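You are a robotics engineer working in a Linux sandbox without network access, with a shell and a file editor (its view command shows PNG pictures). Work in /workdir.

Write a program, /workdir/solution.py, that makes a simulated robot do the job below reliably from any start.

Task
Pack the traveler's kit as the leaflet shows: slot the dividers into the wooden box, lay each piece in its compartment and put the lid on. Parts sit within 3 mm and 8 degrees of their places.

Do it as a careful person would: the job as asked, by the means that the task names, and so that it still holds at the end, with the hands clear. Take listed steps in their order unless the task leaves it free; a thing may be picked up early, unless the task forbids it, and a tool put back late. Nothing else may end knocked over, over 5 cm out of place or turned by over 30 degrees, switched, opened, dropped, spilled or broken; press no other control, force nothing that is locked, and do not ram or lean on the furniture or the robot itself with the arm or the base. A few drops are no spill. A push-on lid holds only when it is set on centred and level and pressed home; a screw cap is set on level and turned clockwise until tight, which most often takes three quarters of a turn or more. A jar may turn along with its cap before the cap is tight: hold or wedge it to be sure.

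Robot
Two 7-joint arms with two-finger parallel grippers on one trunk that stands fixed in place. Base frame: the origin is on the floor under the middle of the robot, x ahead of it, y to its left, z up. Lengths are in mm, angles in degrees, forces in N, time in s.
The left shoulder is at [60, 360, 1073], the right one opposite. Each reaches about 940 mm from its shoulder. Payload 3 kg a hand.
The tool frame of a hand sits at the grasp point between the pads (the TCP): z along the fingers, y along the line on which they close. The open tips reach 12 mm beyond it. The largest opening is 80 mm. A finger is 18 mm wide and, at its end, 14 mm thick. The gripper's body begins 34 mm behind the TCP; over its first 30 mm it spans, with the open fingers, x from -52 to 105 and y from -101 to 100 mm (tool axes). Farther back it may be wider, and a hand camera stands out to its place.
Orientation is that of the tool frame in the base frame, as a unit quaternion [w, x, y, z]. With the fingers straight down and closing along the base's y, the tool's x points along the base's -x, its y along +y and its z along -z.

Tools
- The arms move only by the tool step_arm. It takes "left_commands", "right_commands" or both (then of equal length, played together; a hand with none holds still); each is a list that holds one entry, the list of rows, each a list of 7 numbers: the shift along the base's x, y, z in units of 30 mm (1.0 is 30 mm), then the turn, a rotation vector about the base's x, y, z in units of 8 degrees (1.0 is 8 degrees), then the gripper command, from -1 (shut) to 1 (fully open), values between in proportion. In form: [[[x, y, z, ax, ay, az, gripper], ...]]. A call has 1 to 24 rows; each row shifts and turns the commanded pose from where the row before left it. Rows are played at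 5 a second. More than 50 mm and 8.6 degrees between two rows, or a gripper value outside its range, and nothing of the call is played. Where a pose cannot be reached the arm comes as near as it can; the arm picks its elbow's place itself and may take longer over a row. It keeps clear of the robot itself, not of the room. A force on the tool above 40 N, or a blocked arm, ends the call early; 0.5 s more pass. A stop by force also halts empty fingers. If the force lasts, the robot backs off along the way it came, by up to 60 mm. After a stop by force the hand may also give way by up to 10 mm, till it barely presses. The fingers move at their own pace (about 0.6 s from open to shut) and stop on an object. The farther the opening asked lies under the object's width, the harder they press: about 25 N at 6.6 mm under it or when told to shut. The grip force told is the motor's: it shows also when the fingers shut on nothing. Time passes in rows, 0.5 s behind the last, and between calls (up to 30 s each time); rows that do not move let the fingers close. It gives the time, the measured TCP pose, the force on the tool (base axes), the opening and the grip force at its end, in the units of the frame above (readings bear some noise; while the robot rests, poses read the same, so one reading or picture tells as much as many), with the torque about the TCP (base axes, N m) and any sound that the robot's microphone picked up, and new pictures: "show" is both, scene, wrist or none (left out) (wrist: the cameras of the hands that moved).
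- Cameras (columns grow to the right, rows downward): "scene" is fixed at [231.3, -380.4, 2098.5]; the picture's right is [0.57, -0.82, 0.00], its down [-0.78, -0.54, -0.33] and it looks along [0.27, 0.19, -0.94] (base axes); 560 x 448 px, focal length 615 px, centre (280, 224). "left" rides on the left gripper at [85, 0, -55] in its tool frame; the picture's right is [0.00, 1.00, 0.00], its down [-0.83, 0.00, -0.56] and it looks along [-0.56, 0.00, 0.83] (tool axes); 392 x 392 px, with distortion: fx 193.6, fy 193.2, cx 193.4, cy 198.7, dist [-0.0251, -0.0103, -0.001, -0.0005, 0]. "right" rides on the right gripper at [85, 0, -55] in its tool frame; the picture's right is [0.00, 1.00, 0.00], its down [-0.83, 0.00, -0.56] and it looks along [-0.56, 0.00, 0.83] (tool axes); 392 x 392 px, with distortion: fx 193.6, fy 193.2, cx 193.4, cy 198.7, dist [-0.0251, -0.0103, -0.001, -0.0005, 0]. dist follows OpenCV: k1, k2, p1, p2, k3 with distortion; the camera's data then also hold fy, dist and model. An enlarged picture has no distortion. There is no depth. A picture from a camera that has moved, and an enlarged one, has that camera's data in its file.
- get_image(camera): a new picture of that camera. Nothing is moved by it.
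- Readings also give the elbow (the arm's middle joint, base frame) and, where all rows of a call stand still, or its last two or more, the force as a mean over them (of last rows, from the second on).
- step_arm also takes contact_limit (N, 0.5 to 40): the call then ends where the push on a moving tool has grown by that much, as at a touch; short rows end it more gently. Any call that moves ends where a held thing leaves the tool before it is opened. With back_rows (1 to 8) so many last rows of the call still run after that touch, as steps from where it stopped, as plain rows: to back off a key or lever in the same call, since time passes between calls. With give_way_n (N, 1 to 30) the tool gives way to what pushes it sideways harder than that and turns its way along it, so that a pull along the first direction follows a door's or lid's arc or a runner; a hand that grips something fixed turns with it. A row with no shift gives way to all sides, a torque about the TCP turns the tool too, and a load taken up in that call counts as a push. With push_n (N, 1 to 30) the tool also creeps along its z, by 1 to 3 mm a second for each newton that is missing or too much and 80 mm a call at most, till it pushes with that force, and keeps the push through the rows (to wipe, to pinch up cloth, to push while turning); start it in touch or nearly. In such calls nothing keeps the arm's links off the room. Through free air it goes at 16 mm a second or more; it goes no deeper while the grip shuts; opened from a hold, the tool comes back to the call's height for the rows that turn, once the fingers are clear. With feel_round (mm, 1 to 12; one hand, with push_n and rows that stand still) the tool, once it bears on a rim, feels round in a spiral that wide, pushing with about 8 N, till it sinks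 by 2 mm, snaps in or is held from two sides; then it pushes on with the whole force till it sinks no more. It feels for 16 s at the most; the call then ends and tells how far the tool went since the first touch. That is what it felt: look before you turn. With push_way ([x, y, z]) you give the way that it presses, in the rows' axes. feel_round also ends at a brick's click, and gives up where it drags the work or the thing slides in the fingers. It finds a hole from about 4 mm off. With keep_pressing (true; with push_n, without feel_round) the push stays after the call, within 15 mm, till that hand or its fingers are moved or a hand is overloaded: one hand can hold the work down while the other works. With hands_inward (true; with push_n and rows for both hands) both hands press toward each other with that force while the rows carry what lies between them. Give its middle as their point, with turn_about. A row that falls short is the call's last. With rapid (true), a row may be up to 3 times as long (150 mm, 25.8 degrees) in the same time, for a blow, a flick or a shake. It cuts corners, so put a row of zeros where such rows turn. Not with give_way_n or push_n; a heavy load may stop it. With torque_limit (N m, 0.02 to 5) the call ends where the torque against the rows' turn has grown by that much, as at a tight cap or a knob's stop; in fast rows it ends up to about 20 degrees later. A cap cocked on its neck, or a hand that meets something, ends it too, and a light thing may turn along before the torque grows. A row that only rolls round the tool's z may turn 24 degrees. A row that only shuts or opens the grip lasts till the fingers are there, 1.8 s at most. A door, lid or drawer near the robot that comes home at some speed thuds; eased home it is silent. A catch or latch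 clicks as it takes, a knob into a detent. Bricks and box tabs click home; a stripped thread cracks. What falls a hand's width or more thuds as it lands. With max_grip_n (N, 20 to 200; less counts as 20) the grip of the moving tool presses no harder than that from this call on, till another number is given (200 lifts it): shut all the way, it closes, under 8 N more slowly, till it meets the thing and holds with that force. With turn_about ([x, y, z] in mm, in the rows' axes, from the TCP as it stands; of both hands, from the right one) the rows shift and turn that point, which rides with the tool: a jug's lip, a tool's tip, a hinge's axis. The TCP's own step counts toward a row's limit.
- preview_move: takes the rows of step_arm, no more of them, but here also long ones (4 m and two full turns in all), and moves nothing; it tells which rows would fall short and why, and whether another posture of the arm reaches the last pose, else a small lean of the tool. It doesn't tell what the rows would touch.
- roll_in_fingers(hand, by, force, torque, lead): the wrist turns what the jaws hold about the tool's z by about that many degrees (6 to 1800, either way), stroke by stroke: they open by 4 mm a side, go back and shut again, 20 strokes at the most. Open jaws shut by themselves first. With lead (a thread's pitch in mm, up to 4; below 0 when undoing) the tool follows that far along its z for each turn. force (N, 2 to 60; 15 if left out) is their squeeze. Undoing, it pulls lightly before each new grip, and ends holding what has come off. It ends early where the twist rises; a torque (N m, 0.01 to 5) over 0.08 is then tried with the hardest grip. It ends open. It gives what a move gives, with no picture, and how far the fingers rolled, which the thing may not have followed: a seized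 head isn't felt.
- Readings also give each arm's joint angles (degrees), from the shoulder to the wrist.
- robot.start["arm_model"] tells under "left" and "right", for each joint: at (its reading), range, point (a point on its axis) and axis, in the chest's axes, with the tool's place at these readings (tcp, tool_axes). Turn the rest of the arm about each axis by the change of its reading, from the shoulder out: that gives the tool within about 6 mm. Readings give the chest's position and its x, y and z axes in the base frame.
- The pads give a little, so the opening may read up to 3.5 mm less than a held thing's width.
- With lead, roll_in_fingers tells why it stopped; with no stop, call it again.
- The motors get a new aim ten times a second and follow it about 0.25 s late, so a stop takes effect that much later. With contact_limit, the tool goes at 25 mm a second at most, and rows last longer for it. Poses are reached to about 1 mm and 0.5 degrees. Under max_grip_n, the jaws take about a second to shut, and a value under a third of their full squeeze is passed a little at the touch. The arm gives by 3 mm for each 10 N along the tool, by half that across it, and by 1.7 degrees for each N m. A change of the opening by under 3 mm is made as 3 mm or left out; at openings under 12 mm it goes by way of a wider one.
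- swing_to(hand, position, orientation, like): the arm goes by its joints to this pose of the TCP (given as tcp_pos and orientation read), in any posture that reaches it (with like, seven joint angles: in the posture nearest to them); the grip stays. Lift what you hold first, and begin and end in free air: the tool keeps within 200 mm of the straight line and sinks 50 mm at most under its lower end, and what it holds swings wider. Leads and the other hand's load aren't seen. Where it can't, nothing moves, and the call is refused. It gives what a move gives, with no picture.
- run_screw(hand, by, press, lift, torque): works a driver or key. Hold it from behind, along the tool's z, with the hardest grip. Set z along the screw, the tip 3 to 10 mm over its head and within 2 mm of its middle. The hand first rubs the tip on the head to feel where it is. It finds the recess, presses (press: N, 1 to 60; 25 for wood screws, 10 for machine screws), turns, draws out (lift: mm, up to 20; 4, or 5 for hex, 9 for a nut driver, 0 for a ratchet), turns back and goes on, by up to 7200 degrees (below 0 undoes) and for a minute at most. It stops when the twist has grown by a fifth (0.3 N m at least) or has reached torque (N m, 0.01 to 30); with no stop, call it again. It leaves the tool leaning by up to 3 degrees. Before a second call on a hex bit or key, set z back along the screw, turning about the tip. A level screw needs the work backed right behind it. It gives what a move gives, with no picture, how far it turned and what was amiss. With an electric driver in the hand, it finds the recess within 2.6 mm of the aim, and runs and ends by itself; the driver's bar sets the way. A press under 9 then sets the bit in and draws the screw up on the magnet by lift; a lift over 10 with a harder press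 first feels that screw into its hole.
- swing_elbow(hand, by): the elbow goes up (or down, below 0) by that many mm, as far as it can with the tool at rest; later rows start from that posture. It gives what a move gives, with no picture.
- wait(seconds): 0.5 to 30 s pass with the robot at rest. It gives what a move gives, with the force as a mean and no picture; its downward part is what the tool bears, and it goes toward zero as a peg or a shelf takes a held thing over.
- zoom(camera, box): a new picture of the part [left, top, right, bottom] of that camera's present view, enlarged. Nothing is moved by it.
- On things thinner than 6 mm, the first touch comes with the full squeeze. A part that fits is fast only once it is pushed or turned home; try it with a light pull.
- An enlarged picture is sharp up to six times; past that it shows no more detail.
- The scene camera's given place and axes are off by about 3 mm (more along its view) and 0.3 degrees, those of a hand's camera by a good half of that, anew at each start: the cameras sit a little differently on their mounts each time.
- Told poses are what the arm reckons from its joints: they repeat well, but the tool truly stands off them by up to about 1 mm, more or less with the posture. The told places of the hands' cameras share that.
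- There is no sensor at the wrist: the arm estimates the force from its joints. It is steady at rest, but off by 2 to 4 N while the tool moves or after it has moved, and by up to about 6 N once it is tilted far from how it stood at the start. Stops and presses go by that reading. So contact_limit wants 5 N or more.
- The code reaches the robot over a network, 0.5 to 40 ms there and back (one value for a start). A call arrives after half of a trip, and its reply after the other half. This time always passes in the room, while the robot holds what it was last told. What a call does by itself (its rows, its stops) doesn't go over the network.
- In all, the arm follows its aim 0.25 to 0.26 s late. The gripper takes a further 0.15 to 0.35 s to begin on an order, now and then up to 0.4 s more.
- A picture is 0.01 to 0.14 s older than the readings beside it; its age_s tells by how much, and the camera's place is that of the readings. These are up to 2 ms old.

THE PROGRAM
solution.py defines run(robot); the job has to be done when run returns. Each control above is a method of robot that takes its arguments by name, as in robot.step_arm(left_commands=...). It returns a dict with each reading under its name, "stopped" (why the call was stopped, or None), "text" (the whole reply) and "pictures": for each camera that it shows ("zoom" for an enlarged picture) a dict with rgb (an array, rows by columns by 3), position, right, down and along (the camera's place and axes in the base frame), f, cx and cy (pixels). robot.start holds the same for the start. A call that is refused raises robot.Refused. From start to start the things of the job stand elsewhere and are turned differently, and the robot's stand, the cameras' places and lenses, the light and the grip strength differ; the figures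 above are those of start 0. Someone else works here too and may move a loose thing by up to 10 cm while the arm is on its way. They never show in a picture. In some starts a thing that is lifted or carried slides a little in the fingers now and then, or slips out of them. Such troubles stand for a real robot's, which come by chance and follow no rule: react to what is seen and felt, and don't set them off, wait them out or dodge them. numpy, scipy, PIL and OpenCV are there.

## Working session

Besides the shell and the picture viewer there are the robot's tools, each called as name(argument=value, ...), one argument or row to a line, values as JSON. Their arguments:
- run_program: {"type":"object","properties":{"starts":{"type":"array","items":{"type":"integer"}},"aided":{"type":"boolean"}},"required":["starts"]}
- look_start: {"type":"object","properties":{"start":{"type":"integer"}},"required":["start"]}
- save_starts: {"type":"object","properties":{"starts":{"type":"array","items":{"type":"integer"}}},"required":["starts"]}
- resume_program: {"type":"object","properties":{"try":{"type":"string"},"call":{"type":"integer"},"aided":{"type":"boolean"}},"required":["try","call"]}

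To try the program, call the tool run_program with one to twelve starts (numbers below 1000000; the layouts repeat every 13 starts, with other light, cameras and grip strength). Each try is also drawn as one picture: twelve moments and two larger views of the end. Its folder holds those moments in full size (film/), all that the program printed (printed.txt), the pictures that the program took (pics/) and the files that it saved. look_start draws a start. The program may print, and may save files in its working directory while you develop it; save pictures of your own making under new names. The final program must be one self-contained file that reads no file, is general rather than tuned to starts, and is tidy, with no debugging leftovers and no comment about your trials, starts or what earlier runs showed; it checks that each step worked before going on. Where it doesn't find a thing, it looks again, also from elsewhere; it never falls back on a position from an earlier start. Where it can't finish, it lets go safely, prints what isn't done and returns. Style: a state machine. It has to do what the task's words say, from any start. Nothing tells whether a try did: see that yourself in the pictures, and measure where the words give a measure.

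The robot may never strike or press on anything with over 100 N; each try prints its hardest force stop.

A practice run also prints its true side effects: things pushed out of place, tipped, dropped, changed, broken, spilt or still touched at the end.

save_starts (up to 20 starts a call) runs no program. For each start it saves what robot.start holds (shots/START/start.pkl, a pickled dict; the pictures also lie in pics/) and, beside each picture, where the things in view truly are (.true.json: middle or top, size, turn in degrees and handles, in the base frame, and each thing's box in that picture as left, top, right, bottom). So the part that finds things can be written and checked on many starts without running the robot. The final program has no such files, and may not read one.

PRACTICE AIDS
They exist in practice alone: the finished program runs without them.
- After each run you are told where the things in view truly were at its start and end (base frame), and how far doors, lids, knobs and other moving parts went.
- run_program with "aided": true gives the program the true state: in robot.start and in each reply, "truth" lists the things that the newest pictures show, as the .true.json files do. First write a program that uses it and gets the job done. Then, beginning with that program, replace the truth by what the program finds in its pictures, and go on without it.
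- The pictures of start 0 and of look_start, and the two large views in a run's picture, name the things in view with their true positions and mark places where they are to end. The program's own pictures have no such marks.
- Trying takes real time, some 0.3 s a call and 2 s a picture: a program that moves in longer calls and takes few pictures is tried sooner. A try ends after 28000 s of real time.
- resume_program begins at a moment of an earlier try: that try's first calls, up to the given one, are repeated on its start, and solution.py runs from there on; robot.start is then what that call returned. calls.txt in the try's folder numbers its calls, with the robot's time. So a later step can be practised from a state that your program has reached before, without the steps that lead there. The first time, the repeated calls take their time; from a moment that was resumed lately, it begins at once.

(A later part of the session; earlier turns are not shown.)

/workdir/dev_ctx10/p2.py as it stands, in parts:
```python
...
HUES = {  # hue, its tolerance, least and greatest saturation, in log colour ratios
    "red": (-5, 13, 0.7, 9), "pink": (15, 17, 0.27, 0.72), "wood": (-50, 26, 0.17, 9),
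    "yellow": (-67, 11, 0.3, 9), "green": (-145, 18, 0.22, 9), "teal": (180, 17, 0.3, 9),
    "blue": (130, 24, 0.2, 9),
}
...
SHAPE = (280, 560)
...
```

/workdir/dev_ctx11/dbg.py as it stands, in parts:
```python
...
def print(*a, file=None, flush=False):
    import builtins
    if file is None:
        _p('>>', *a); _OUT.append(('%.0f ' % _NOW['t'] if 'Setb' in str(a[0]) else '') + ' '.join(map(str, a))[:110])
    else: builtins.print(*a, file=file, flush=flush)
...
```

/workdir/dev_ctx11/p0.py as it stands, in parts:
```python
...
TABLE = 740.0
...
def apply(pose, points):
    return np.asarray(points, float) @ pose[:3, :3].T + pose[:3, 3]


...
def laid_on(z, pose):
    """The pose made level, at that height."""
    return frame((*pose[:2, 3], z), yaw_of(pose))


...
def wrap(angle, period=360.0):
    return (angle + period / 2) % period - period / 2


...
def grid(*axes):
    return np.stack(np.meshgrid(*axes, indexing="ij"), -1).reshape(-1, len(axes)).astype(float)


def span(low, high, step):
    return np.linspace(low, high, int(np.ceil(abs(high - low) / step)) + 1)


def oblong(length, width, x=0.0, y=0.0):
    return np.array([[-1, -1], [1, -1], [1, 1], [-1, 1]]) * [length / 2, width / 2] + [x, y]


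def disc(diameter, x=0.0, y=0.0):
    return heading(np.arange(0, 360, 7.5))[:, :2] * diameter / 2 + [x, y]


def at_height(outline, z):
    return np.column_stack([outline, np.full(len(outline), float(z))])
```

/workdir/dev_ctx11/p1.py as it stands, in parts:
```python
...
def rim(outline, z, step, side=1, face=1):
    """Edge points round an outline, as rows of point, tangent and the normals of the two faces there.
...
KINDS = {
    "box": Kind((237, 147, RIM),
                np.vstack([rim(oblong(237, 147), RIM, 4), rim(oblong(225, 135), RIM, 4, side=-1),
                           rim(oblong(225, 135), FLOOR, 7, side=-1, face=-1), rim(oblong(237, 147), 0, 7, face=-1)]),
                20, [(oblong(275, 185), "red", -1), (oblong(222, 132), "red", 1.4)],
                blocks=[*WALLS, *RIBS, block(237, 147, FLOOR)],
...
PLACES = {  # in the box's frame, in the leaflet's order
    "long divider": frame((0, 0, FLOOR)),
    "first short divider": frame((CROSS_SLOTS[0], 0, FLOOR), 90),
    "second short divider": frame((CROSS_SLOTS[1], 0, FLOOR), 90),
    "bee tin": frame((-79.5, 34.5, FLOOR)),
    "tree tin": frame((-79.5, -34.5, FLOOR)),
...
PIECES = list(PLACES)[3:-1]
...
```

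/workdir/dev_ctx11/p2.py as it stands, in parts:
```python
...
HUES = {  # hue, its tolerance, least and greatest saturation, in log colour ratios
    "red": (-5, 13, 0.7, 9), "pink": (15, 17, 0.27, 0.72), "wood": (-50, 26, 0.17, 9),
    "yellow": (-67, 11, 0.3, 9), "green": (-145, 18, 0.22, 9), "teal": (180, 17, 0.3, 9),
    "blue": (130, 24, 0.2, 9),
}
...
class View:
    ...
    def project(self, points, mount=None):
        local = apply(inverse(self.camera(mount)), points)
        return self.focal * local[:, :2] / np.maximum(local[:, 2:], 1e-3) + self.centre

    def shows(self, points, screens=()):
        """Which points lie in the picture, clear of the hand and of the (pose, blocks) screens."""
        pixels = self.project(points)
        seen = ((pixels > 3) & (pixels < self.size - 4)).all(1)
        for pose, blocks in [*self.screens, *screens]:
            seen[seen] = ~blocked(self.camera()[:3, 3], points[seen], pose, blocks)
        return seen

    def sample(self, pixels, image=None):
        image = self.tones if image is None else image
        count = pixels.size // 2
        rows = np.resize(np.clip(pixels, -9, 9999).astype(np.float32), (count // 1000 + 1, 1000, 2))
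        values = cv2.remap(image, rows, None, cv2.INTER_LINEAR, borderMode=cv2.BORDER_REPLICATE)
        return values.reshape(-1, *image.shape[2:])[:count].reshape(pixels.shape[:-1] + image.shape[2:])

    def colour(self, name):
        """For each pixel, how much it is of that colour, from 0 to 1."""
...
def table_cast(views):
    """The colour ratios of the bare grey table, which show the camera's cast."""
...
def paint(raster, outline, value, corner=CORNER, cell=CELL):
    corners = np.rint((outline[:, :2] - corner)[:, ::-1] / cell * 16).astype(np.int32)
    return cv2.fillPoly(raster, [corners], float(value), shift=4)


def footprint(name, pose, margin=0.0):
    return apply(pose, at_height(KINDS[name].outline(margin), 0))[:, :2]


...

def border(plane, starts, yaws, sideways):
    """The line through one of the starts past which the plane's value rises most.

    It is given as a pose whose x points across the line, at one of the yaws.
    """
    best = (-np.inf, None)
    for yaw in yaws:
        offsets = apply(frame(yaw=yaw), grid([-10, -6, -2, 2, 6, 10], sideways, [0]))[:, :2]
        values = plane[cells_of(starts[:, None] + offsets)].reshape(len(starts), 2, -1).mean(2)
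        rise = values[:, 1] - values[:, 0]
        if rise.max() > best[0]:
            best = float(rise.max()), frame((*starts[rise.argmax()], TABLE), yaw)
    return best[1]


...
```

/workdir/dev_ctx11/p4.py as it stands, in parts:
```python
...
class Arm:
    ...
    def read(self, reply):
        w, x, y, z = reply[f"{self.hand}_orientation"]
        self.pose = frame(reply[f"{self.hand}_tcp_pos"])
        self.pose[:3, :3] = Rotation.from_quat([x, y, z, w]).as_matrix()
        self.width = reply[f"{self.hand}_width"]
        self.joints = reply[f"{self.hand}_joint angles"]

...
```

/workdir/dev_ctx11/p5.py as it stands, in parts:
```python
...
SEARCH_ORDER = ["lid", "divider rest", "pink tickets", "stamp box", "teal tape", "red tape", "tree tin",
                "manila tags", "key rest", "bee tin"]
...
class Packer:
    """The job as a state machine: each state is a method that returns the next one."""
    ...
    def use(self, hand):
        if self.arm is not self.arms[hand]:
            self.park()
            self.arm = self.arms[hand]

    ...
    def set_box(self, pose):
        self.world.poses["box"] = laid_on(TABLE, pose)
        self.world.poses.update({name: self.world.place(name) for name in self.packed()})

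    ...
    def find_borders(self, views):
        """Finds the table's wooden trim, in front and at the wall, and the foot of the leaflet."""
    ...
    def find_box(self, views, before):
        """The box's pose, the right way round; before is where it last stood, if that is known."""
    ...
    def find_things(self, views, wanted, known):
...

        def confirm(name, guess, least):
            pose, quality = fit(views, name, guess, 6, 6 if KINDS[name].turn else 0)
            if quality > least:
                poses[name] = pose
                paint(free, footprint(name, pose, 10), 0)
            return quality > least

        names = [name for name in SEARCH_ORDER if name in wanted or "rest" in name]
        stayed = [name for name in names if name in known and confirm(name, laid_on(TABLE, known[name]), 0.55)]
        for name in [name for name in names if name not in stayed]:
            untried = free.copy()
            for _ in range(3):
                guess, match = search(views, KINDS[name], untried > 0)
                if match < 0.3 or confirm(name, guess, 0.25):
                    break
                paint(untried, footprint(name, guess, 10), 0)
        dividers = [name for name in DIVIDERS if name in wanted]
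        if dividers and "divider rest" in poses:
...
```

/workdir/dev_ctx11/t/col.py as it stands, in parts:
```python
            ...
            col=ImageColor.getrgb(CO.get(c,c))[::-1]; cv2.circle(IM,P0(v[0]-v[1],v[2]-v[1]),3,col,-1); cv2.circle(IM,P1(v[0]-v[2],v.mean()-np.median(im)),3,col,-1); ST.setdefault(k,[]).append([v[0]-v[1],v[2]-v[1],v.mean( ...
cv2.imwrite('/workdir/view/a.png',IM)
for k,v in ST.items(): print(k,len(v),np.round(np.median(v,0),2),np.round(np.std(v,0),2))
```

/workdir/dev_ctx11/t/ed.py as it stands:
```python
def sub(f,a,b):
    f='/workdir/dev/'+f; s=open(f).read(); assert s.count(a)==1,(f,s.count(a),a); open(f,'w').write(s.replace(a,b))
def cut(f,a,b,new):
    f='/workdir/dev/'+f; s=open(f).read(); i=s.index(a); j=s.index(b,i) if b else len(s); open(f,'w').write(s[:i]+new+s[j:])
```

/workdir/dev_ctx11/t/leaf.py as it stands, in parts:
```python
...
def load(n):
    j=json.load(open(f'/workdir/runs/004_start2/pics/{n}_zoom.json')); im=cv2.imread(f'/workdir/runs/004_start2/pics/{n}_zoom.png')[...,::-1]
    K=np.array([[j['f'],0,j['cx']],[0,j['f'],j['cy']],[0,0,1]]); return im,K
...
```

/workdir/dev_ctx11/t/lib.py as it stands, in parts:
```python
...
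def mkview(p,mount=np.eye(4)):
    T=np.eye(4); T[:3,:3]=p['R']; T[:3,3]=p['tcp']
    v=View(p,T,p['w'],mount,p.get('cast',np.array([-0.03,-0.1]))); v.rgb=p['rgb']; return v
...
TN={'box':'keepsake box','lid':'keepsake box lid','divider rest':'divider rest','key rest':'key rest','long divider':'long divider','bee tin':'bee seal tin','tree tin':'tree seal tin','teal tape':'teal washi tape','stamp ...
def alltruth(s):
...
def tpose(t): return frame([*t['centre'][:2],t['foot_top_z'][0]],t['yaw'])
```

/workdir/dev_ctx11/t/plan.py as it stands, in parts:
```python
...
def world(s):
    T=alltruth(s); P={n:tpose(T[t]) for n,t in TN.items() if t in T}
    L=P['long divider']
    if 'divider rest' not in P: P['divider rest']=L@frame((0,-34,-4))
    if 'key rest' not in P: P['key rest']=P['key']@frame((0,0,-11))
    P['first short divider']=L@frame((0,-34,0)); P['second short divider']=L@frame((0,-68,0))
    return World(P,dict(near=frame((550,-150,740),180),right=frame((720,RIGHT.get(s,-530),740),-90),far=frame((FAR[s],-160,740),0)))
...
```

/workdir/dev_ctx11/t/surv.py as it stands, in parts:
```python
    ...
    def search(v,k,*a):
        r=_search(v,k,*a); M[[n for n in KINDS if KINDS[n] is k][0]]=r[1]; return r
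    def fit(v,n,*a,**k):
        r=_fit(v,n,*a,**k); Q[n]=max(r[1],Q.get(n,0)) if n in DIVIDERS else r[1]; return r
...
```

```bash
cd /workdir; cat dev/t/surv.py; cat dev/t/lib.py; cat dev/dbg.py; cat dev/t/lg.sh
```

```text
exec(open('/workdir/dev/t/lib.py').read())
import multiprocessing as mp
S=pickle.load(open('/workdir/dev/t/surveys.pkl','rb'))
_search,_fit=search,fit
def job(a):
    global search,fit
    s,gain=a; D=S[s]; cast=np.zeros(2); vs=[]
    for p in D['pics'][:3]:
        p=dict(p,cast=cast,rgb=np.clip(cv2.imdecode(p['png'],1)*np.array(gain),0,255).astype(np.uint8)); vs.append(mkview(p,D['mount']))
    P=Packer.__new__(Packer); P.right=type('a',(),{'cast':cast})(); P.todo=list(PLACES); P.name=None; P.find_borders(vs)
    T=alltruth(s); M={}; Q={}
    def search(v,k,*a):
        r=_search(v,k,*a); M[[n for n in KINDS if KINDS[n] is k][0]]=r[1]; return r
    def fit(v,n,*a,**k):
        r=_fit(v,n,*a,**k); Q[n]=max(r[1],Q.get(n,0)) if n in DIVIDERS else r[1]; return r
    P.set_box(P.find_box(vs,tpose(T['keepsake box']))); P.find_things(vs,list(PLACES),{})
    bad=[n for n in PLACES if n not in P.world.poses]+[n for n,p in P.world.poses.items() if TN.get(n) in T and np.linalg.norm(p[:2,3]-T[TN[n]]['centre'][:2])>7]
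    B=P.world.borders
    return s,gain,bad,M,Q,[B['near'][0,3],B['right'][1,3],B['far'][0,3],yaw_of(B['far'])]
if __name__=='__main__':
    gains=eval(sys.argv[2]) if len(sys.argv)>2 else [(1,1,1)]
    with mp.Pool(2) as P: R=P.map(job,[(s,g) for s in (eval(sys.argv[1]) or S) for g in gains])
    for r in R:
        if r[2]: print(r[:3])
    for i,t in (3,'match'),(4,'quality'):
        print(t,' '.join(f"{n[:6]}:{min((r[i][n],r[0]) for r in R if n in r[i])[0]:.2f}@{min((r[i][n],r[0]) for r in R if n in r[i])[1]}" for n in KINDS if any(n in r[i] for r in R)))
    for k in range(13):
        b=np.array([r[5] for r in R if r[0]%13==k])
        if len(b) and np.ptp(b,axis=0).max()>6: print('borders',k,b.min(0),b.max(0))
import sys,pickle,glob,time; sys.path.insert(0,'/workdir/dev')
exec(''.join(open(f).read() for f in sorted(glob.glob('/workdir/dev/p[0-9].py'))))
_wi=World.__init__
def _wi2(s,poses,borders): _wi(s,poses,borders); s.borders=borders
World.__init__=_wi2
from layouts import truth
from mont import mont
def mkview(p,mount=np.eye(4)):
    T=np.eye(4); T[:3,:3]=p['R']; T[:3,3]=p['tcp']
    v=View(p,T,p['w'],mount,p.get('cast',np.array([-0.03,-0.1]))); v.rgb=p['rgb']; return v
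def draw(v,pose,edges,screens=(),sc=2,im=None,col=(0,255,0)):
    if im is None: im=cv2.resize(v.rgb,None,fx=sc,fy=sc,interpolation=cv2.INTER_CUBIC)
    P=apply(pose,edges[:,:3]); k=facing(edges,apply(inverse(pose),v.camera()[:3,3]))
    k&=v.shows(P,screens)
    for u in v.project(P[k]): cv2.circle(im,tuple(np.rint(((u+.5)*sc-.5)*16).astype(int).tolist()),16,col,-1,cv2.LINE_AA,4)
    return im

TN={'box':'keepsake box','lid':'keepsake box lid','divider rest':'divider rest','key rest':'key rest','long divider':'long divider','bee tin':'bee seal tin','tree tin':'tree seal tin','teal tape':'teal washi tape','stamp box':'postage stamp box','pink tickets':'pink ticket bundle','manila tags':'manila tag bundle','red tape':'red washi tape','key':'little brass key'}
def alltruth(s):
    T={}
    for k in (s%13,s%13+13):
        if k<20: T.update(truth(k))
    o=glob.glob(f'/workdir/runs/008_start{s%13}/out.pkl')
    if o:
        for p in pickle.load(open(o[0],'rb'))['survey']:
            for t in p['truth']:
                if 'short' not in t['name'] and 'size' in t: T.setdefault(t['name'],t)
    return T
def tpose(t): return frame([*t['centre'][:2],t['foot_top_z'][0]],t['yaw'])


# ======== development logging ========
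import pickle, traceback, time as _time
_LOG = {'pics': [], 'fits': []}
_NOW = {'truth': None, 't': 0}
_f = open('log.txt', 'w')
def _p(*a):
    print('%6.1f' % _NOW['t'], *a, file=_f, flush=True)
_TN = {'box':'keepsake box','lid':'keepsake box lid','divider rest':'divider rest','key rest':'key rest','long divider':'long divider','first short divider':'short divider','second short divider':'short divider','bee tin':'bee seal tin','tree tin':'tree seal tin','teal tape':'teal washi tape','stamp box':'postage stamp box','pink tickets':'pink ticket bundle','manila tags':'manila tag bundle','red tape':'red washi tape','key':'little brass key'}
_OUT = []
_INJ = []
def print(*a, file=None, flush=False):
    import builtins
    if file is None:
        _p('>>', *a); _OUT.append(('%.0f ' % _NOW['t'] if 'Setb' in str(a[0]) else '') + ' '.join(map(str, a))[:110])
    else: builtins.print(*a, file=file, flush=flush)
class _Spy:
    def __init__(s, r): s.r = r; s.start = r.start; s.Refused = r.Refused; s.n = 0
    def __getattr__(s, k):
        def call(**kw):
            P = _NOW.get('P')
            if k == 'step_arm' and P is not None and P.held is not None and _INJ and P.name == _INJ[0][0] and _NOW['state'] == _INJ[0][1]:
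                _INJ[0][2] -= len(kw[P.arm.hand + '_commands'][0])
                if _INJ[0][2] <= 0:
                    h = P.arm.hand + '_commands'; rows = kw[h][0]; rows = rows[:max(len(rows) + _INJ[0][2], 1)]
                    _p('INJECT', _INJ.pop(0)); w = P.arm.width
                    s.r.step_arm(**{h: [rows + [[0] * 6 + [(w + 9) / 40 - 1]] * 3]})
                    rep = s.r.step_arm(**{h: [[[0] * 6 + [-1]] * 3]}); s.n += 2
                    rep['stopped'] = 'the held thing left the tool'; _NOW['t'] = rep['t']
                    return rep
            try: rep = getattr(s.r, k)(**kw); s.n += 1
            except s.Refused as e: _p('REFUSED', k, e); raise
            _NOW['t'] = rep.get('t', _NOW['t'])
            if rep.get('truth'): _NOW['truth'] = rep['truth']
            if k not in ('zoom', 'preview_move', 'wait'):
                h = kw.get('hand') or ('left' if 'left_commands' in kw else 'right')
                rows = kw.get(h + '_commands', [[]])[0]
                w, x, y, z = rep[h + '_orientation']; R = Rotation.from_quat([x, y, z, w]).as_matrix()
                _p(f"#{s.n} {k[:5]} {h[0]} n{len(rows)}", rep[h + '_tcp_pos'], 'yaw %.1f lean %.1f' % (np.degrees(np.arctan2(-R[0, 1], R[1, 1])), lean_of(R)), 'w', rep[h + '_width'], 'F', rep[h + '_ft_force'], 'q', np.round([*rep[h + '_joint angles'], rep[h + '_elbow'][1]]).astype(int).tolist(), {a: b for a, b in kw.items() if 'commands' not in a and a not in ('hand', 'position', 'orientation', 'like')} or '', rep['stopped'] or ('SHORT ' + rep['text'].split('as the arm can')[1][:90] if 'out of reach' in rep['text'] else ''), [l for l in rep['text'].split('\n') if 'sound' in l or 'heard' in l] or '')
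            return rep
        return call
_vi = View.__init__
def _vinit(s, picture, tool, opening, mount, cast):
    _vi(s, picture, tool, opening, mount, cast); s.id = len(_LOG['pics'])
    d = {k: v for k, v in picture.items() if k != 'rgb'}
    d.update(png=cv2.imencode('.png', picture['rgb'])[1], tcp=tool[:3, 3].copy(), R=tool[:3, :3].copy(), w=opening, truth=_NOW['truth'], t=_NOW['t'], cast=cast)
    _LOG['pics'].append(d)
View.__init__ = _vinit
_fit = fit
_QUIET = [0]
def _tr(name, pose, views):
    c = apply(pose, (0, 0, KINDS[name].size[2] / 2))
    L = [t for t in (_LOG['pics'][views[-1].id]['truth'] or []) if t['name'] == _TN.get(name) and 'size' in t]
    if not L: return ''
    t = min(L, key=lambda t: np.linalg.norm(c - t['centre']))
    return 'err %s %.1f tilt %s' % (np.round(c - t['centre'], 1), wrap(yaw_of(pose) - t['yaw']), t['tilt'])
def _rec(kind, views, name, pose, out, q, a, k):
    _LOG['fits'].append(dict(kind=kind, name=name, views=[v.id for v in views], mount=views[0].mount.copy(), init=pose, out=out, q=q, a=a, k=k))
    d = inverse(pose) @ out
    _p(f"  {kind}{len(_LOG['fits'])-1} {name} v{[v.id for v in views]} q{q:.2f}", np.round(out[:3, 3], 1), '%.1f/%.1f' % (yaw_of(out), lean_of(out)), 'moved', np.round(d[:3, 3], 1), '%.1f' % yaw_of(d), _tr(name, out, views))
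def fit(views, name, pose, *a, **k):
    out, q = _fit(views, name, pose, *a, **k)
    if not _QUIET[0]: _rec('fit', views, name, pose, out, q, a, k)
    return out, q
_fh = fit_held
def fit_held(views, name, tool, held, *a, **k):
    out, q = _fh(views, name, tool, held, *a, **k)
    _rec('held', views, name, tool @ held, tool @ out, q, a, k)
    _LOG['fits'][-1].update(tool=tool, held=held)
    d = out @ inverse(held); _p('     slip xyz', np.round(d[:3, 3], 1), 'pitch %.1f' % rotation_vector(d[:3, :3])[1])
    return out, q
_identify = identify
def identify(views, name, pose, *a, **k):
    _QUIET[0] += 1
    try: out, q = _identify(views, name, pose, *a, **k)
    finally: _QUIET[0] -= 1
    _rec('ident', views, name, pose, out, q, a, k)
    return out, q
_fd = Packer.find_dividers
def _find(s, *a, **k):
    _QUIET[0] += 1
    try: r = _fd(s, *a, **k)
    finally: _QUIET[0] -= 1
    _p('  dividers', {n[:5]: np.round([*p[:2, 3], yaw_of(p)]).tolist() for n, p in r.items()}); return r
Packer.find_dividers = _find
_rum = rummage
def rummage(views, name, start, *a):
    _QUIET[0] += 1
    try: tries = _rum(views, name, start, *a)
    finally: _QUIET[0] -= 1
    _LOG.setdefault('rum', []).append(dict(name=name, views=[v.id for v in views], mount=views[0].mount.copy(), start=start, poses=dict(_NOW['P'].world.poses), ground=a[0].astype(np.float16), screens=a[1]))
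    for flat in (0, 1):
        others = {n: p for n, p in _NOW['P'].world.poses.items() if n != name}
        some = [(p, q - accounted_for(views, name, p, others)) for p, q in tries if lies_flat(p) == flat]
        if some: out, q = best_of(some, views, name, a[1]); _rec('rummage', views, name, start, out, q, (), {})
    return tries
_es = end_sign
def end_sign(views, name, pose, *a):
    v = _es(views, name, pose, *a); _p('  sign', name, round(v, 3)); return v
_sm = seal_moved
def seal_moved(*a):
    v = _sm(*a); _p('  seal moved', v); return v
_cal = calibrate
def calibrate(views, name, pose):
    r = _cal(views, name, pose); _p('  cal', np.round(r[1][:3, 3], 2), np.round(rotation_vector(r[1][:3, :3]), 2), round(r[2], 2), _tr(name, r[0], views)); return r
def _wrap_state(n):
    f = getattr(Packer, n)
    def g(s):
        _p('STATE', n, s.name or ''); _NOW['P'] = s; _NOW['state'] = n
        try: return f(s)
        except Setback as e: _p('SETBACK', e); raise
    g.__name__ = n; setattr(Packer, n, g)
_src = [n for n in Packer.__dict__ if callable(Packer.__dict__[n]) and Packer.__dict__[n].__code__.co_argcount == 1 and not (Packer.__dict__[n].__code__.co_flags & 12) and n not in ('park','glance','packed','follow_piece','follow_divider','place_of_held','hover','set_down','line_up','box_stands','grasp') and not n.startswith('_')]
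for _n in _src: _wrap_state(_n)
MOST_SETBACKS = 6
_mp = Packer.pinpoint
def _mp2(s, name, place):
    pose, q = _mp(s, name, place)
    if _NOW['state'] == 'verify':
        off = inverse(place) @ pose
        if q < SEEN - 0.1: print(name[:6], 'unseen')
        else:
            _p('  off', name, off[:3, 3].round(1), '%.1f lean %.1f' % (yaw_of(off), lean_of(off)))
            if name in PIECES and (np.hypot(*off[:2, 3]) > 1.95 or abs(yaw_of(off)) > 5.2): print('%.0f' % _NOW['t'], name[:4], off[:2, 3].round(1), round(yaw_of(off)))
    return pose, q
Packer.pinpoint = _mp2
_run = run
def run(robot):
    import builtins
    t0 = _time.process_time()
    try: (globals().get('experiment') or _run)(_Spy(robot))
    except Exception:
        _p(traceback.format_exc()); _OUT.append(traceback.format_exc()[-300:])
    finally:
        pickle.dump(_LOG, open('log.pkl', 'wb'))
        builtins.print('\n'.join(_OUT)[-1200:]); builtins.print('pics', len(_LOG['pics']), 'cpu %.0f' % (_time.process_time() - t0))
#!/bin/bash
# lg.sh RUN t0 t1 [q] : log lines within the times
f=$(ls -d /workdir/runs/$1* | head -1)/log.txt
awk -v a=$2 -v b=$3 '$1+0>=a && $1+0<=b' $f | sed -e 's/step_ //; s/ \+/ /g; s/\[ /[/g; s/{.contact_limit.: \([0-9]*\)}/cl\1/; s/stopped in row/STOP/' | if [ "$4" = q ]; then sed 's/ F \[[^]]*\]//'; elif [ "$4" = v ]; then grep -v '#'; else sed 's/ q \[[^]]*\]//'; fi | cut -c1-${W:-150}
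```

```bash
cd /workdir; cat > /tmp/s68.py <<'E'
exec(open('/workdir/dev/t/lib.py').read())
S=pickle.load(open('/workdir/dev/t/surveys.pkl','rb'))
s=int(sys.argv[1]); name=sys.argv[2]; col=sys.argv[3]
D=S[s]; cast=np.zeros(2); vs=[]
for p in D['pics'][:3]:
    p=dict(p,cast=cast,rgb=cv2.imdecode(p['png'],1)); vs.append(mkview(p,D['mount']))
cast[:]=table_cast(vs); print(cast)
T=alltruth(s)
for n in KINDS:
    if TN.get(n) in T and n in PIECES+['divider rest','key rest']:
        pose=tpose(T[TN[n]]); pts=apply(pose,grid(span(-5,5,2),span(-5,5,2),[KINDS[n].face]))
        if 'tape' in n: pts=apply(pose,at_height(disc(30),15))
        for v in vs:
            if v.shows(pts).all():
                t=np.median(v.sample(v.project(pts)),0); c=t[1:]-cast
                print(n,'L %.2f hue %.0f sat %.2f'%(t[0],np.degrees(np.arctan2(c[1],c[0])),np.hypot(*c)))
ims=[v.rgb for v in vs]+[np.uint8(255*v.colour(col))[...,None].repeat(3,2) for v in vs]
im=np.vstack([np.hstack(ims[:3]),np.hstack(ims[3:])])
cv2.imwrite('/workdir/view/a.png',cv2.resize(im,None,fx=1400/im.shape[1],fy=1400/im.shape[1],interpolation=cv2.INTER_AREA)[...,::-1])
E
python3 /tmp/s68.py 68 'manila tags' yellow
```

```text
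[ 0.00616452 -0.1187276 ]
divider rest L 4.61 hue -51 sat 0.44
key rest L 4.25 hue -58 sat 0.61
key rest L 5.11 hue -55 sat 0.24
bee tin L 4.63 hue -55 sat 0.57
bee tin L 4.68 hue -56 sat 0.62
tree tin L 4.06 hue -145 sat 0.52
tree tin L 4.93 hue -162 sat 0.17
teal tape L 4.70 hue 177 sat 0.67
stamp box L 5.27 hue 51 sat 0.14
pink tickets L 5.23 hue 21 sat 0.32
manila tags L 5.16 hue -69 sat 0.12
manila tags L 5.16 hue -60 sat 0.11
red tape L 4.55 hue -9 sat 0.95
key L 4.30 hue -57 sat 0.57
key L 5.05 hue -51 sat 0.23
```

View /workdir/view/a.png

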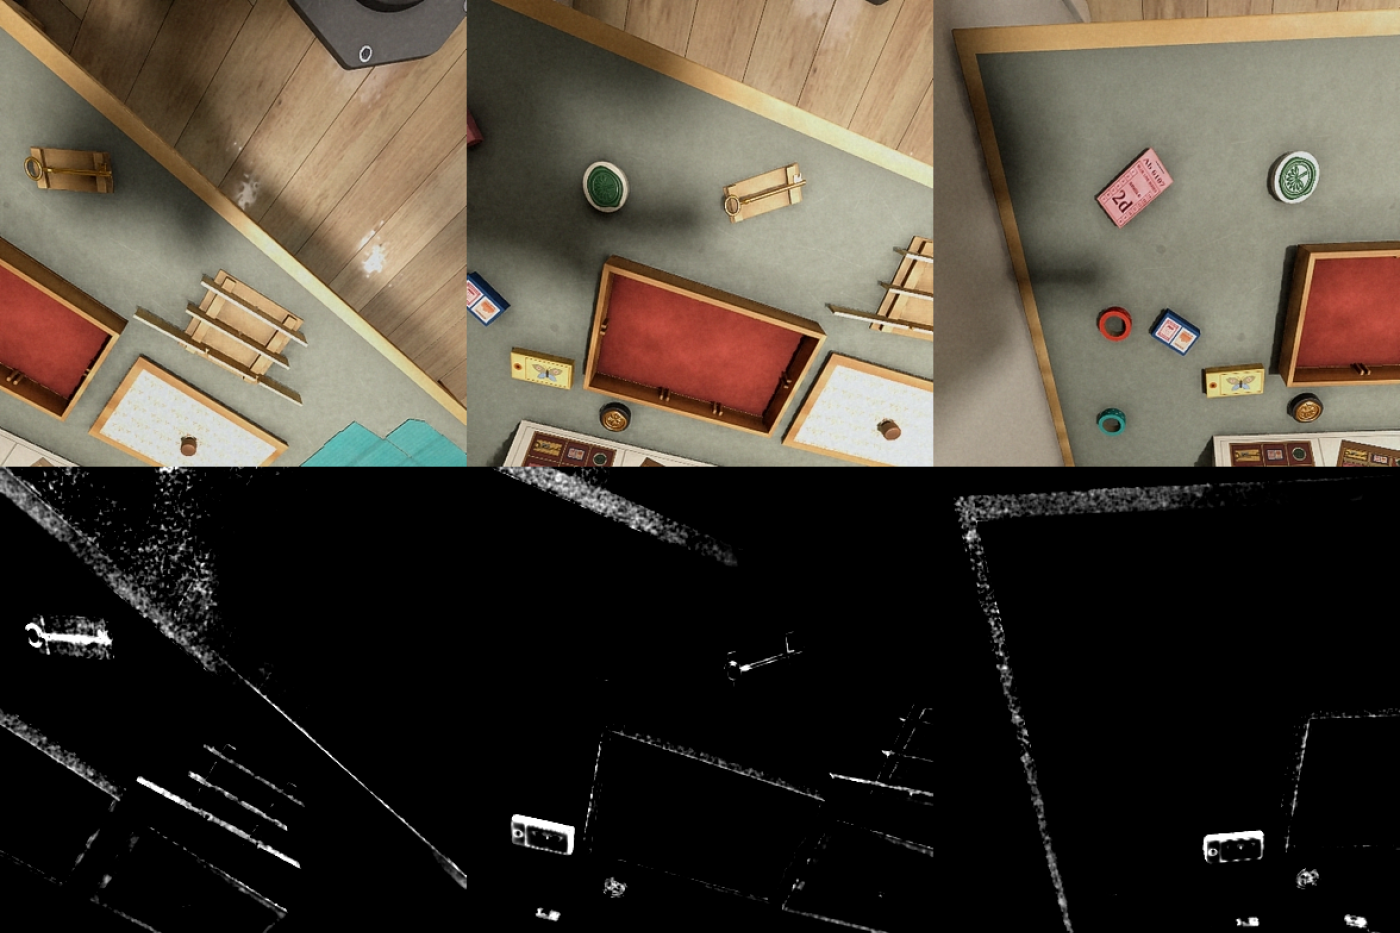

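```bash
cd /workdir; cat > dev/t/hues.py <<'E'
exec(open('/workdir/dev/t/lib.py').read())
import matplotlib; matplotlib.use('Agg'); import matplotlib.pyplot as plt
S=pickle.load(open('/workdir/dev/t/surveys.pkl','rb'))
R={}
for s,D in S.items():
    cast=np.zeros(2); vs=[]
    for p in D['pics'][:3]:
        p=dict(p,cast=cast,rgb=cv2.imdecode(p['png'],1)); vs.append(mkview(p,D['mount']))
    cast[:]=table_cast(vs); T=alltruth(s)
    for n in PIECES[:-1]+['divider rest','key rest','lid','box']:
        if TN[n] not in T: continue
        pose=tpose(T[TN[n]]); z=KINDS[n].face
        loc={'manila tags':np.vstack([grid(span(-15,28,3),[-10,10],[z]),grid([-18,27],span(-10,10,3),[z])]),'pink tickets':grid(span(-25,25,4),span(-12,12,4),[z]),
         'stamp box':at_height(rim(oblong(44,31),0,3)[:,:2],z),'lid':at_height(rim(oblong(226,136),0,8)[:,:2],z),'box':grid(span(-60,60,10),span(-20,20,10),[5]),
         'divider rest':grid(span(-30,30,5),[-17,17],[4]),'key rest':grid(span(-18,18,4),[-11,11],[3])}.get(n)
        if 'tape' in n: loc=at_height(disc(30),15)
        if 'tin' in n: loc=np.vstack([at_height(disc(d),14) for d in (10,20,27)])
        pts=apply(pose,loc)
        for v in vs:
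            if v.shows(pts).all():
                t=np.median(v.sample(v.project(pts)),0); c=t[1:]-cast
                R.setdefault(n,[]).append((s,t[0],np.degrees(np.arctan2(c[1],c[0])),np.hypot(*c)))
    pts=grid(span(580,880,20),span(-480,220,20),[TABLE])
    for v in vs:
        c=v.sample(v.project(pts[v.shows(pts)]))[::12]; L=c[:,0]; c=c[:,1:]-cast
        R.setdefault('table',[]).extend(zip([s]*len(c),L,np.degrees(np.arctan2(c[:,1],c[:,0])),np.hypot(*c.T)))
plt.figure(figsize=(14,8))
for n,r in R.items():
    r=np.array(r); h=wrap(r[:,2]+60)-60
    plt.scatter(h,r[:,3],s=2 if n=='table' else 12,label=n,c='k' if n=='table' else None,marker='x' if n in('lid','box') else 'o')
for n,(h,t,a,b) in HUES.items():
    h=wrap(h+60)-60; plt.plot([h-t,h+t,h+t,h-t,h-t],[a,a,min(b,1.5),min(b,1.5),a],'k',lw=.6)
plt.legend(); plt.ylim(0,1.55); plt.tight_layout(); plt.savefig('/workdir/view/a.png',dpi=100)
E
python3 dev/t/hues.py
```

```text
Traceback (most recent call last):
  File "/workdir/dev/t/hues.py", line 2, in <module>
    import matplotlib; matplotlib.use('Agg'); import matplotlib.pyplot as plt
    ^^^^^^^^^^^^^^^^^
ModuleNotFoundError: No module named 'matplotlib'
```

View /workdir/view/a.png

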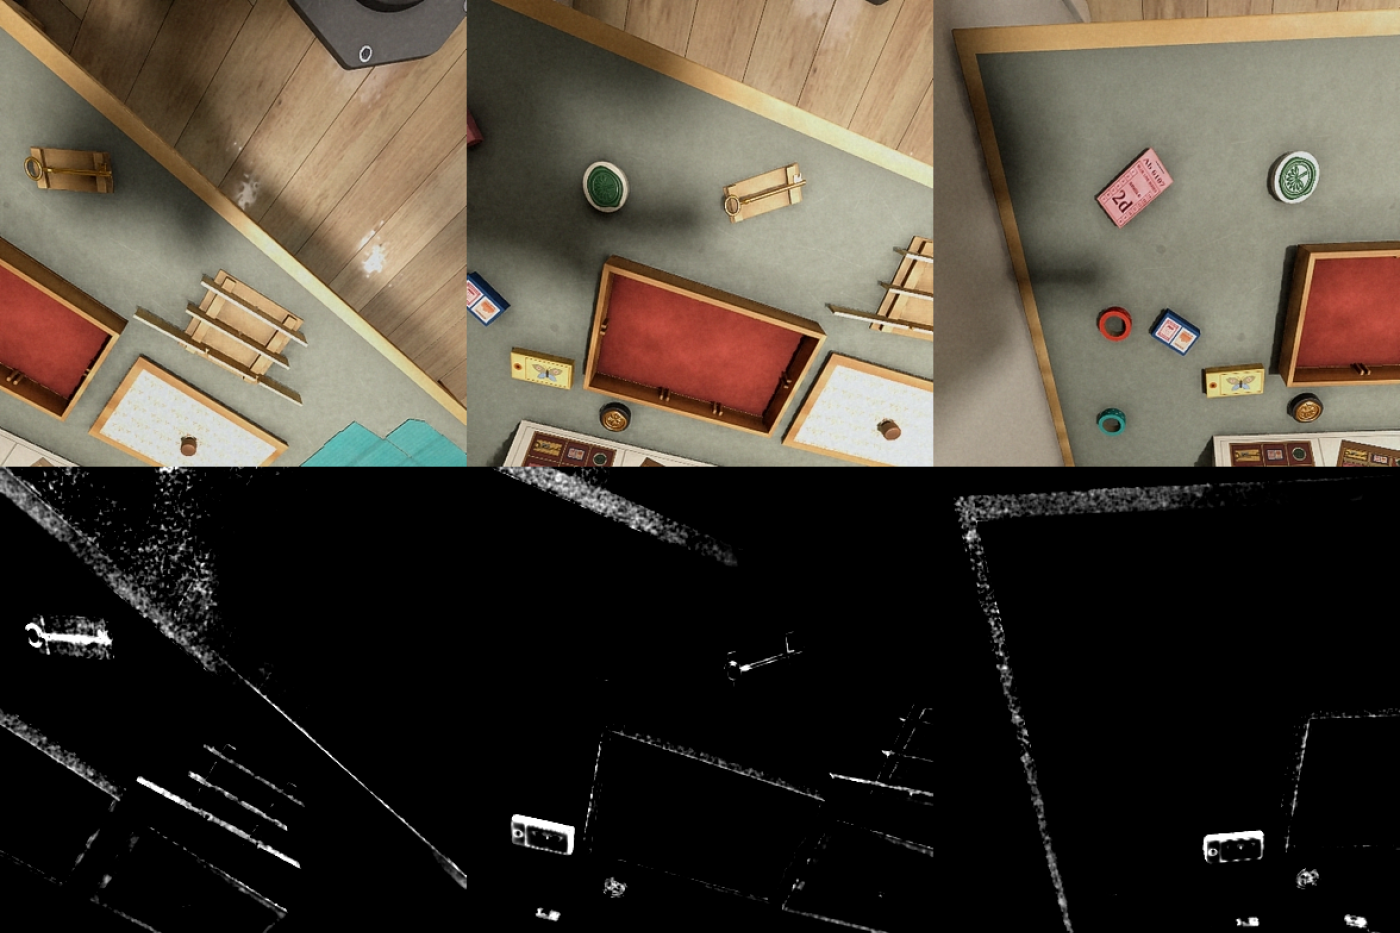

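```bash
cd /workdir; python3 - <<'E'
s=open('dev/t/hues.py').read()
s=s.replace("import matplotlib; matplotlib.use('Agg'); import matplotlib.pyplot as plt\n","")
s=s[:s.index('plt.figure')]+'''pickle.dump(R,open('/tmp/hues.pkl','wb'))
im=np.full((760,1440,3),255,np.uint8)
P=lambda h,s:(int((wrap(h+60)+180)*4),int(740-s*480))
C={'table':(0,0,0),'bee tin':(0,100,160),'tree tin':(0,160,0),'teal tape':(160,160,0),'stamp box':(255,0,0),'pink tickets':(200,100,255),'manila tags':(0,200,230),'red tape':(0,0,255),'divider rest':(120,120,120),'key rest':(160,0,160),'lid':(0,128,255),'box':(0,0,120)}
for i,(n,r) in enumerate(R.items()):
    for s,L,h,sat in r: cv2.circle(im,P(h,sat),1 if n=='table' else 3,C[n],-1)
    cv2.putText(im,n,(1250,20+18*i),0,.5,C[n],1)
for n,(h,t,a,b) in HUES.items(): cv2.rectangle(im,P(h-t,a),P(h+t,min(b,1.5)),(0,0,0),1)
for h in range(-230,120,10): cv2.putText(im,str(h),(P(h,0)[0]-12,755),0,.35,(0,0,0),1)
for s in np.arange(.1,1.5,.1): cv2.putText(im,'%.1f'%s,(0,P(0,s)[1]),0,.35,(0,0,0),1)
cv2.imwrite('/workdir/view/a.png',im)
'''
open('dev/t/hues.py','w').write(s)
E
python3 dev/t/hues.py
```

```text
(no output)
```

View /workdir/view/a.png

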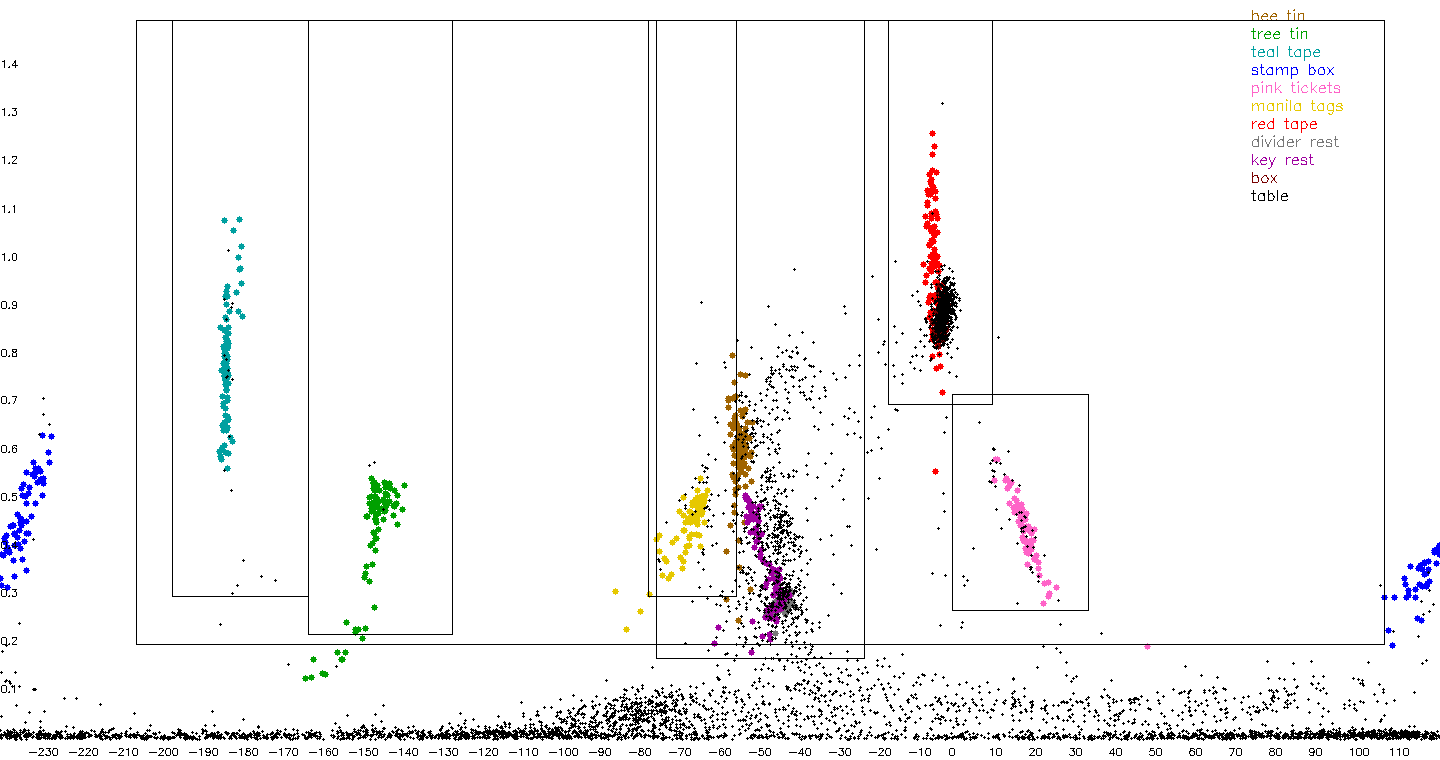

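```bash
cd /workdir; cat > dev/t/marg.py <<'E'
exec(open('/workdir/dev/t/lib.py').read())
import multiprocessing as mp
S=pickle.load(open('/workdir/dev/t/surveys.pkl','rb'))
SETS=eval(sys.argv[1]); H0=dict(HUES)
NAMES=eval(sys.argv[2]) if len(sys.argv)>2 else SEARCH_ORDER[2:]
def job(s):
    D=S[s]; cast=np.zeros(2); vs=[]
    for p in D['pics'][:3]:
        p=dict(p,cast=cast,rgb=cv2.imdecode(p['png'],1)); vs.append(mkview(p,D['mount']))
    HUES.update(H0)
    P=Packer.__new__(Packer); P.right=type('a',(),{'cast':cast})(); P.todo=list(PLACES); P.name=None; P.find_borders(vs)
    T=alltruth(s); out={}
    P.set_box(P.find_box(vs,tpose(T['keepsake box'])))
    poses={n:tpose(T[TN[n]]) for n in SEARCH_ORDER if TN[n] in T}
    free0=np.uint8(P.world.inset>0); paint(free0,footprint('box',P.world.poses['box'],8),0)
    for n in ('lid','divider rest'):
        if n not in poses: poses[n]=search(vs,KINDS[n],free0>0)[0]
        paint(free0,footprint(n,poses[n],10),0)
    for i,H in enumerate(SETS):
        HUES.update(H0); HUES.update(H); free=free0.copy()
        for n in SEARCH_ORDER[2:]:
            if n not in poses: continue
            near=paint(np.zeros(SHAPE,np.uint8),disc(10,*poses[n][:2,3]),1)>0
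            paint(free,footprint(n,poses[n],10),0)
            if n in NAMES: out[i,n]=search(vs,KINDS[n],near)[1],search(vs,KINDS[n],free>0)[1]
    return s,out
if __name__=='__main__':
    with mp.Pool(2) as P: R=P.map(job,list(S))
    for n in NAMES:
        for i in range(len(SETS)):
            r=[(o[i,n],s) for s,o in R if (i,n) in o]
            a=sorted((t,s) for (t,f),s in r); b=sorted((-f,s) for (t,f),s in r); c=sorted((t-f,s) for (t,f),s in r)
            F=lambda L,k=1:' '.join('%.2f@%d'%(k*v,s) for v,s in L[:3])
            print(n[:8].ljust(8),i,'true',F(a),'| false',F(b,-1),'| gap',F(c))
E
time OMP_NUM_THREADS=1 python3 dev/t/marg.py '[{}, {"yellow":(-74,17,0.2,9),"green":(-148,20,0.13,9),"pink":(24,24,0.2,0.72),"blue":(122,28,0.16,9),"red":(-5,13,0.58,9)}]'
```

```text
pink tic 0 true 0.44@37 0.65@63 0.68@72 | false 0.24@56 0.23@17 0.23@43 | gap 0.34@37 0.53@63 0.55@136
pink tic 1 true 0.59@37 0.74@56 0.74@17 | false 0.24@56 0.23@43 0.23@17 | gap 0.45@37 0.50@56 0.51@17
stamp bo 0 true 0.37@56 0.38@17 0.39@134 | false 0.30@58 0.30@60 0.29@36 | gap 0.09@56 0.11@17 0.12@134
stamp bo 1 true 0.41@56 0.43@17 0.44@134 | false 0.30@65 0.30@130 0.29@118 | gap 0.14@56 0.16@17 0.18@134
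teal tap 0 true 0.77@133 0.78@16 0.78@68 | false 0.23@73 0.23@72 0.23@28 | gap 0.55@133 0.57@105 0.57@42
teal tap 1 true 0.77@133 0.78@16 0.78@68 | false 0.23@73 0.23@72 0.23@28 | gap 0.55@133 0.57@105 0.57@42
red tape 0 true 0.71@40 0.74@64 0.75@28 | false 0.13@35 0.13@10 0.13@61 | gap 0.60@40 0.63@38 0.64@64
red tape 1 true 0.76@71 0.77@64 0.77@28 | false 0.13@42 0.12@10 0.12@22 | gap 0.66@12 0.66@72 0.66@28
tree tin 0 true 0.42@42 0.44@38 0.48@133 | false 0.02@79 0.02@66 0.02@131 | gap 0.41@42 0.44@38 0.48@133
tree tin 1 true 0.58@42 0.62@38 0.67@133 | false 0.04@66 0.04@40 0.04@79 | gap 0.56@42 0.60@38 0.67@133
manila t 0 true 0.24@68 0.44@79 0.52@40 | false 0.33@24 0.33@11 0.29@37 | gap 0.02@68 0.28@79 0.29@37
manila t 1 true 0.53@35 0.56@68 0.59@74 | false 0.33@11 0.32@24 0.30@37 | gap 0.30@24 0.31@11 0.33@68
key rest 0 true 0.76@68 0.78@135 0.81@130 | false 0.65@28 0.65@105 0.64@47 | gap 0.16@68 0.17@135 0.19@130
key rest 1 true 0.76@68 0.78@135 0.81@130 | false 0.65@28 0.65@105 0.64@47 | gap 0.16@68 0.17@135 0.19@130
bee tin  0 true 0.49@37 0.64@24 0.65@63 | false 0.51@64 0.49@12 0.47@38 | gap 0.09@37 0.23@63 0.24@24
bee tin  1 true 0.49@37 0.64@24 0.65@63 | false 0.51@64 0.49@12 0.47@38 | gap 0.09@37 0.23@63 0.24@24
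real	5m42.110s
user	10m9.023s
sys	0m1.719s
```

```bash
cd /workdir; python3 - <<'E'
exec(open('/workdir/dev/t/ed.py').read())
sub('p2.py','''    "red": (-5, 13, 0.7, 9), "pink": (15, 17, 0.27, 0.72), "wood": (-50, 26, 0.17, 9),
    "yellow": (-67, 11, 0.3, 9), "green": (-145, 18, 0.22, 9), "teal": (180, 17, 0.3, 9),
    "blue": (130, 24, 0.2, 9),''','''    "red": (-5, 13, 0.58, 9), "pink": (24, 24, 0.2, 0.72), "wood": (-50, 26, 0.17, 9),
    "yellow": (-74, 17, 0.2, 9), "green": (-148, 20, 0.13, 9), "teal": (180, 17, 0.3, 9),
    "blue": (122, 28, 0.16, 9),''')
sub('p5.py','''        def confirm(name, guess, least):
            pose, quality = fit(views, name, guess, 6, 6 if KINDS[name].turn else 0)
            if quality > least:
                poses[name] = pose
                paint(free, footprint(name, pose, 10), 0)
            return quality > least

        names = [name for name in SEARCH_ORDER if name in wanted or "rest" in name]
        stayed = [name for name in names if name in known and confirm(name, laid_on(TABLE, known[name]), 0.55)]
        for name in [name for name in names if name not in stayed]:
            untried = free.copy()
            for _ in range(3):
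                guess, match = search(views, KINDS[name], untried > 0)
                if match < 0.3 or confirm(name, guess, 0.25):
                    break
                paint(untried, footprint(name, guess, 10), 0)
''','''        def confirm(name, guesses, least):
            fits = [(*fit(views, name, guess, 6, 6 if KINDS[name].turn else 0), match) for guess, match in guesses]
            fits = [(pose, quality + match) for pose, quality, match in fits if quality > least]
            if fits:
                poses[name] = max(fits, key=lambda found: found[1])[0]
                paint(free, footprint(name, poses[name], 10), 0)
            return bool(fits)

        names = [name for name in SEARCH_ORDER if name in wanted or "rest" in name]
        stayed = [name for name in names if name in known and confirm(name, [(laid_on(TABLE, known[name]), 0)], 0.55)]
        for name in [name for name in names if name not in stayed]:
            confirm(name, likely_spots(views, name, free.copy()), 0.2)
''')
sub('p2.py','''def border(plane''','''def likely_spots(views, name, untried):
    """The few poses, each with its match, at which the colours suggest that thing; they are struck off the cells."""
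    for _ in range(3):
        pose, match = search(views, KINDS[name], untried > 0)
        if match < 0.3:
            return
        yield pose, match
        paint(untried, footprint(name, pose, 10), 0)


def border(plane''')
E
time OMP_NUM_THREADS=1 python3 dev/t/surv.py None
```

```text
match box:1.12@36 lid:0.50@11 divide:0.35@38 key re:0.47@24 bee ti:0.26@130 tree t:0.00@24 teal t:0.18@43 stamp :0.22@48 pink t:0.13@22 manila:0.15@137 red ta:0.08@46
quality box:0.76@24 lid:0.04@43 divide:0.00@92 key re:0.19@135 long d:0.49@40 first :0.58@57 second:0.58@57 bee ti:0.03@56 tree t:0.65@35 teal t:0.72@105 stamp :0.45@56 pink t:0.75@24 manila:0.68@0 red ta:0.59@46
real	7m9.324s
user	12m58.858s
sys	0m2.359s
```

```bash
cd /workdir; grep -n "STATE\|SETBACK\|INJECT" runs/046_start131/log.txt | head -70
```

```text
2:   0.0 STATE begin 
6:   4.2 STATE survey 
47:  53.6 STATE choose 
48:  53.6 STATE slide_box 
65:  91.0 STATE choose 
69:  94.4 STATE plan_packing long divider
70:  94.4 STATE fetch long divider
79: 106.4 STATE level long divider
81: 107.5 INJECT ['long divider', 'level', -6]
82: 110.8 SETBACK the held thing slipped out of the fingers
84: 110.8 STATE recover long divider
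89: 114.8 STATE survey long divider
121: 165.2 STATE choose long divider
124: 167.9 SETBACK the long divider is not where it was
126: 167.9 STATE recover long divider
129: 169.4 STATE survey long divider
160: 217.7 STATE choose long divider
163: 220.4 STATE plan_packing long divider
168: 226.9 STATE fetch long divider
178: 239.8 SETBACK the fingers found no long divider
180: 239.8 STATE recover long divider
183: 244.4 STATE survey long divider
218: 300.2 STATE choose long divider
221: 302.9 STATE plan_packing long divider
226: 309.3 STATE fetch long divider
231: 316.1 SETBACK the long divider is not where it was
233: 316.1 STATE recover long divider
236: 317.6 STATE survey long divider
272: 373.7 STATE choose long divider
275: 376.3 STATE plan_packing long divider
280: 382.7 STATE fetch long divider
288: 393.6 SETBACK the fingers found no long divider
290: 393.6 STATE recover long divider
293: 397.0 STATE survey long divider
328: 451.0 SETBACK the long divider is not where it was
330: 451.0 STATE recover long divider
333: 452.5 STATE survey long divider
364: 501.1 STATE choose long divider
367: 504.5 STATE plan_packing long divider
372: 510.9 STATE fetch long divider
380: 522.0 SETBACK the fingers found no long divider
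382: 522.0 STATE recover long divider
385: 525.4 STATE survey long divider
420: 580.4 STATE choose long divider
421: 580.4 STATE slide_box long divider
438: 612.8 STATE choose long divider
441: 616.1 STATE plan_packing long divider
446: 622.5 STATE fetch long divider
454: 634.4 SETBACK the fingers found no long divider
456: 634.4 STATE recover long divider
459: 637.8 STATE survey long divider
493: 693.0 STATE choose long divider
497: 696.1 STATE plan_packing long divider
502: 703.4 STATE fetch long divider
511: 715.9 SETBACK the fingers found no long divider
513: 715.9 STATE recover long divider
514: 715.9 STATE finish long divider
```

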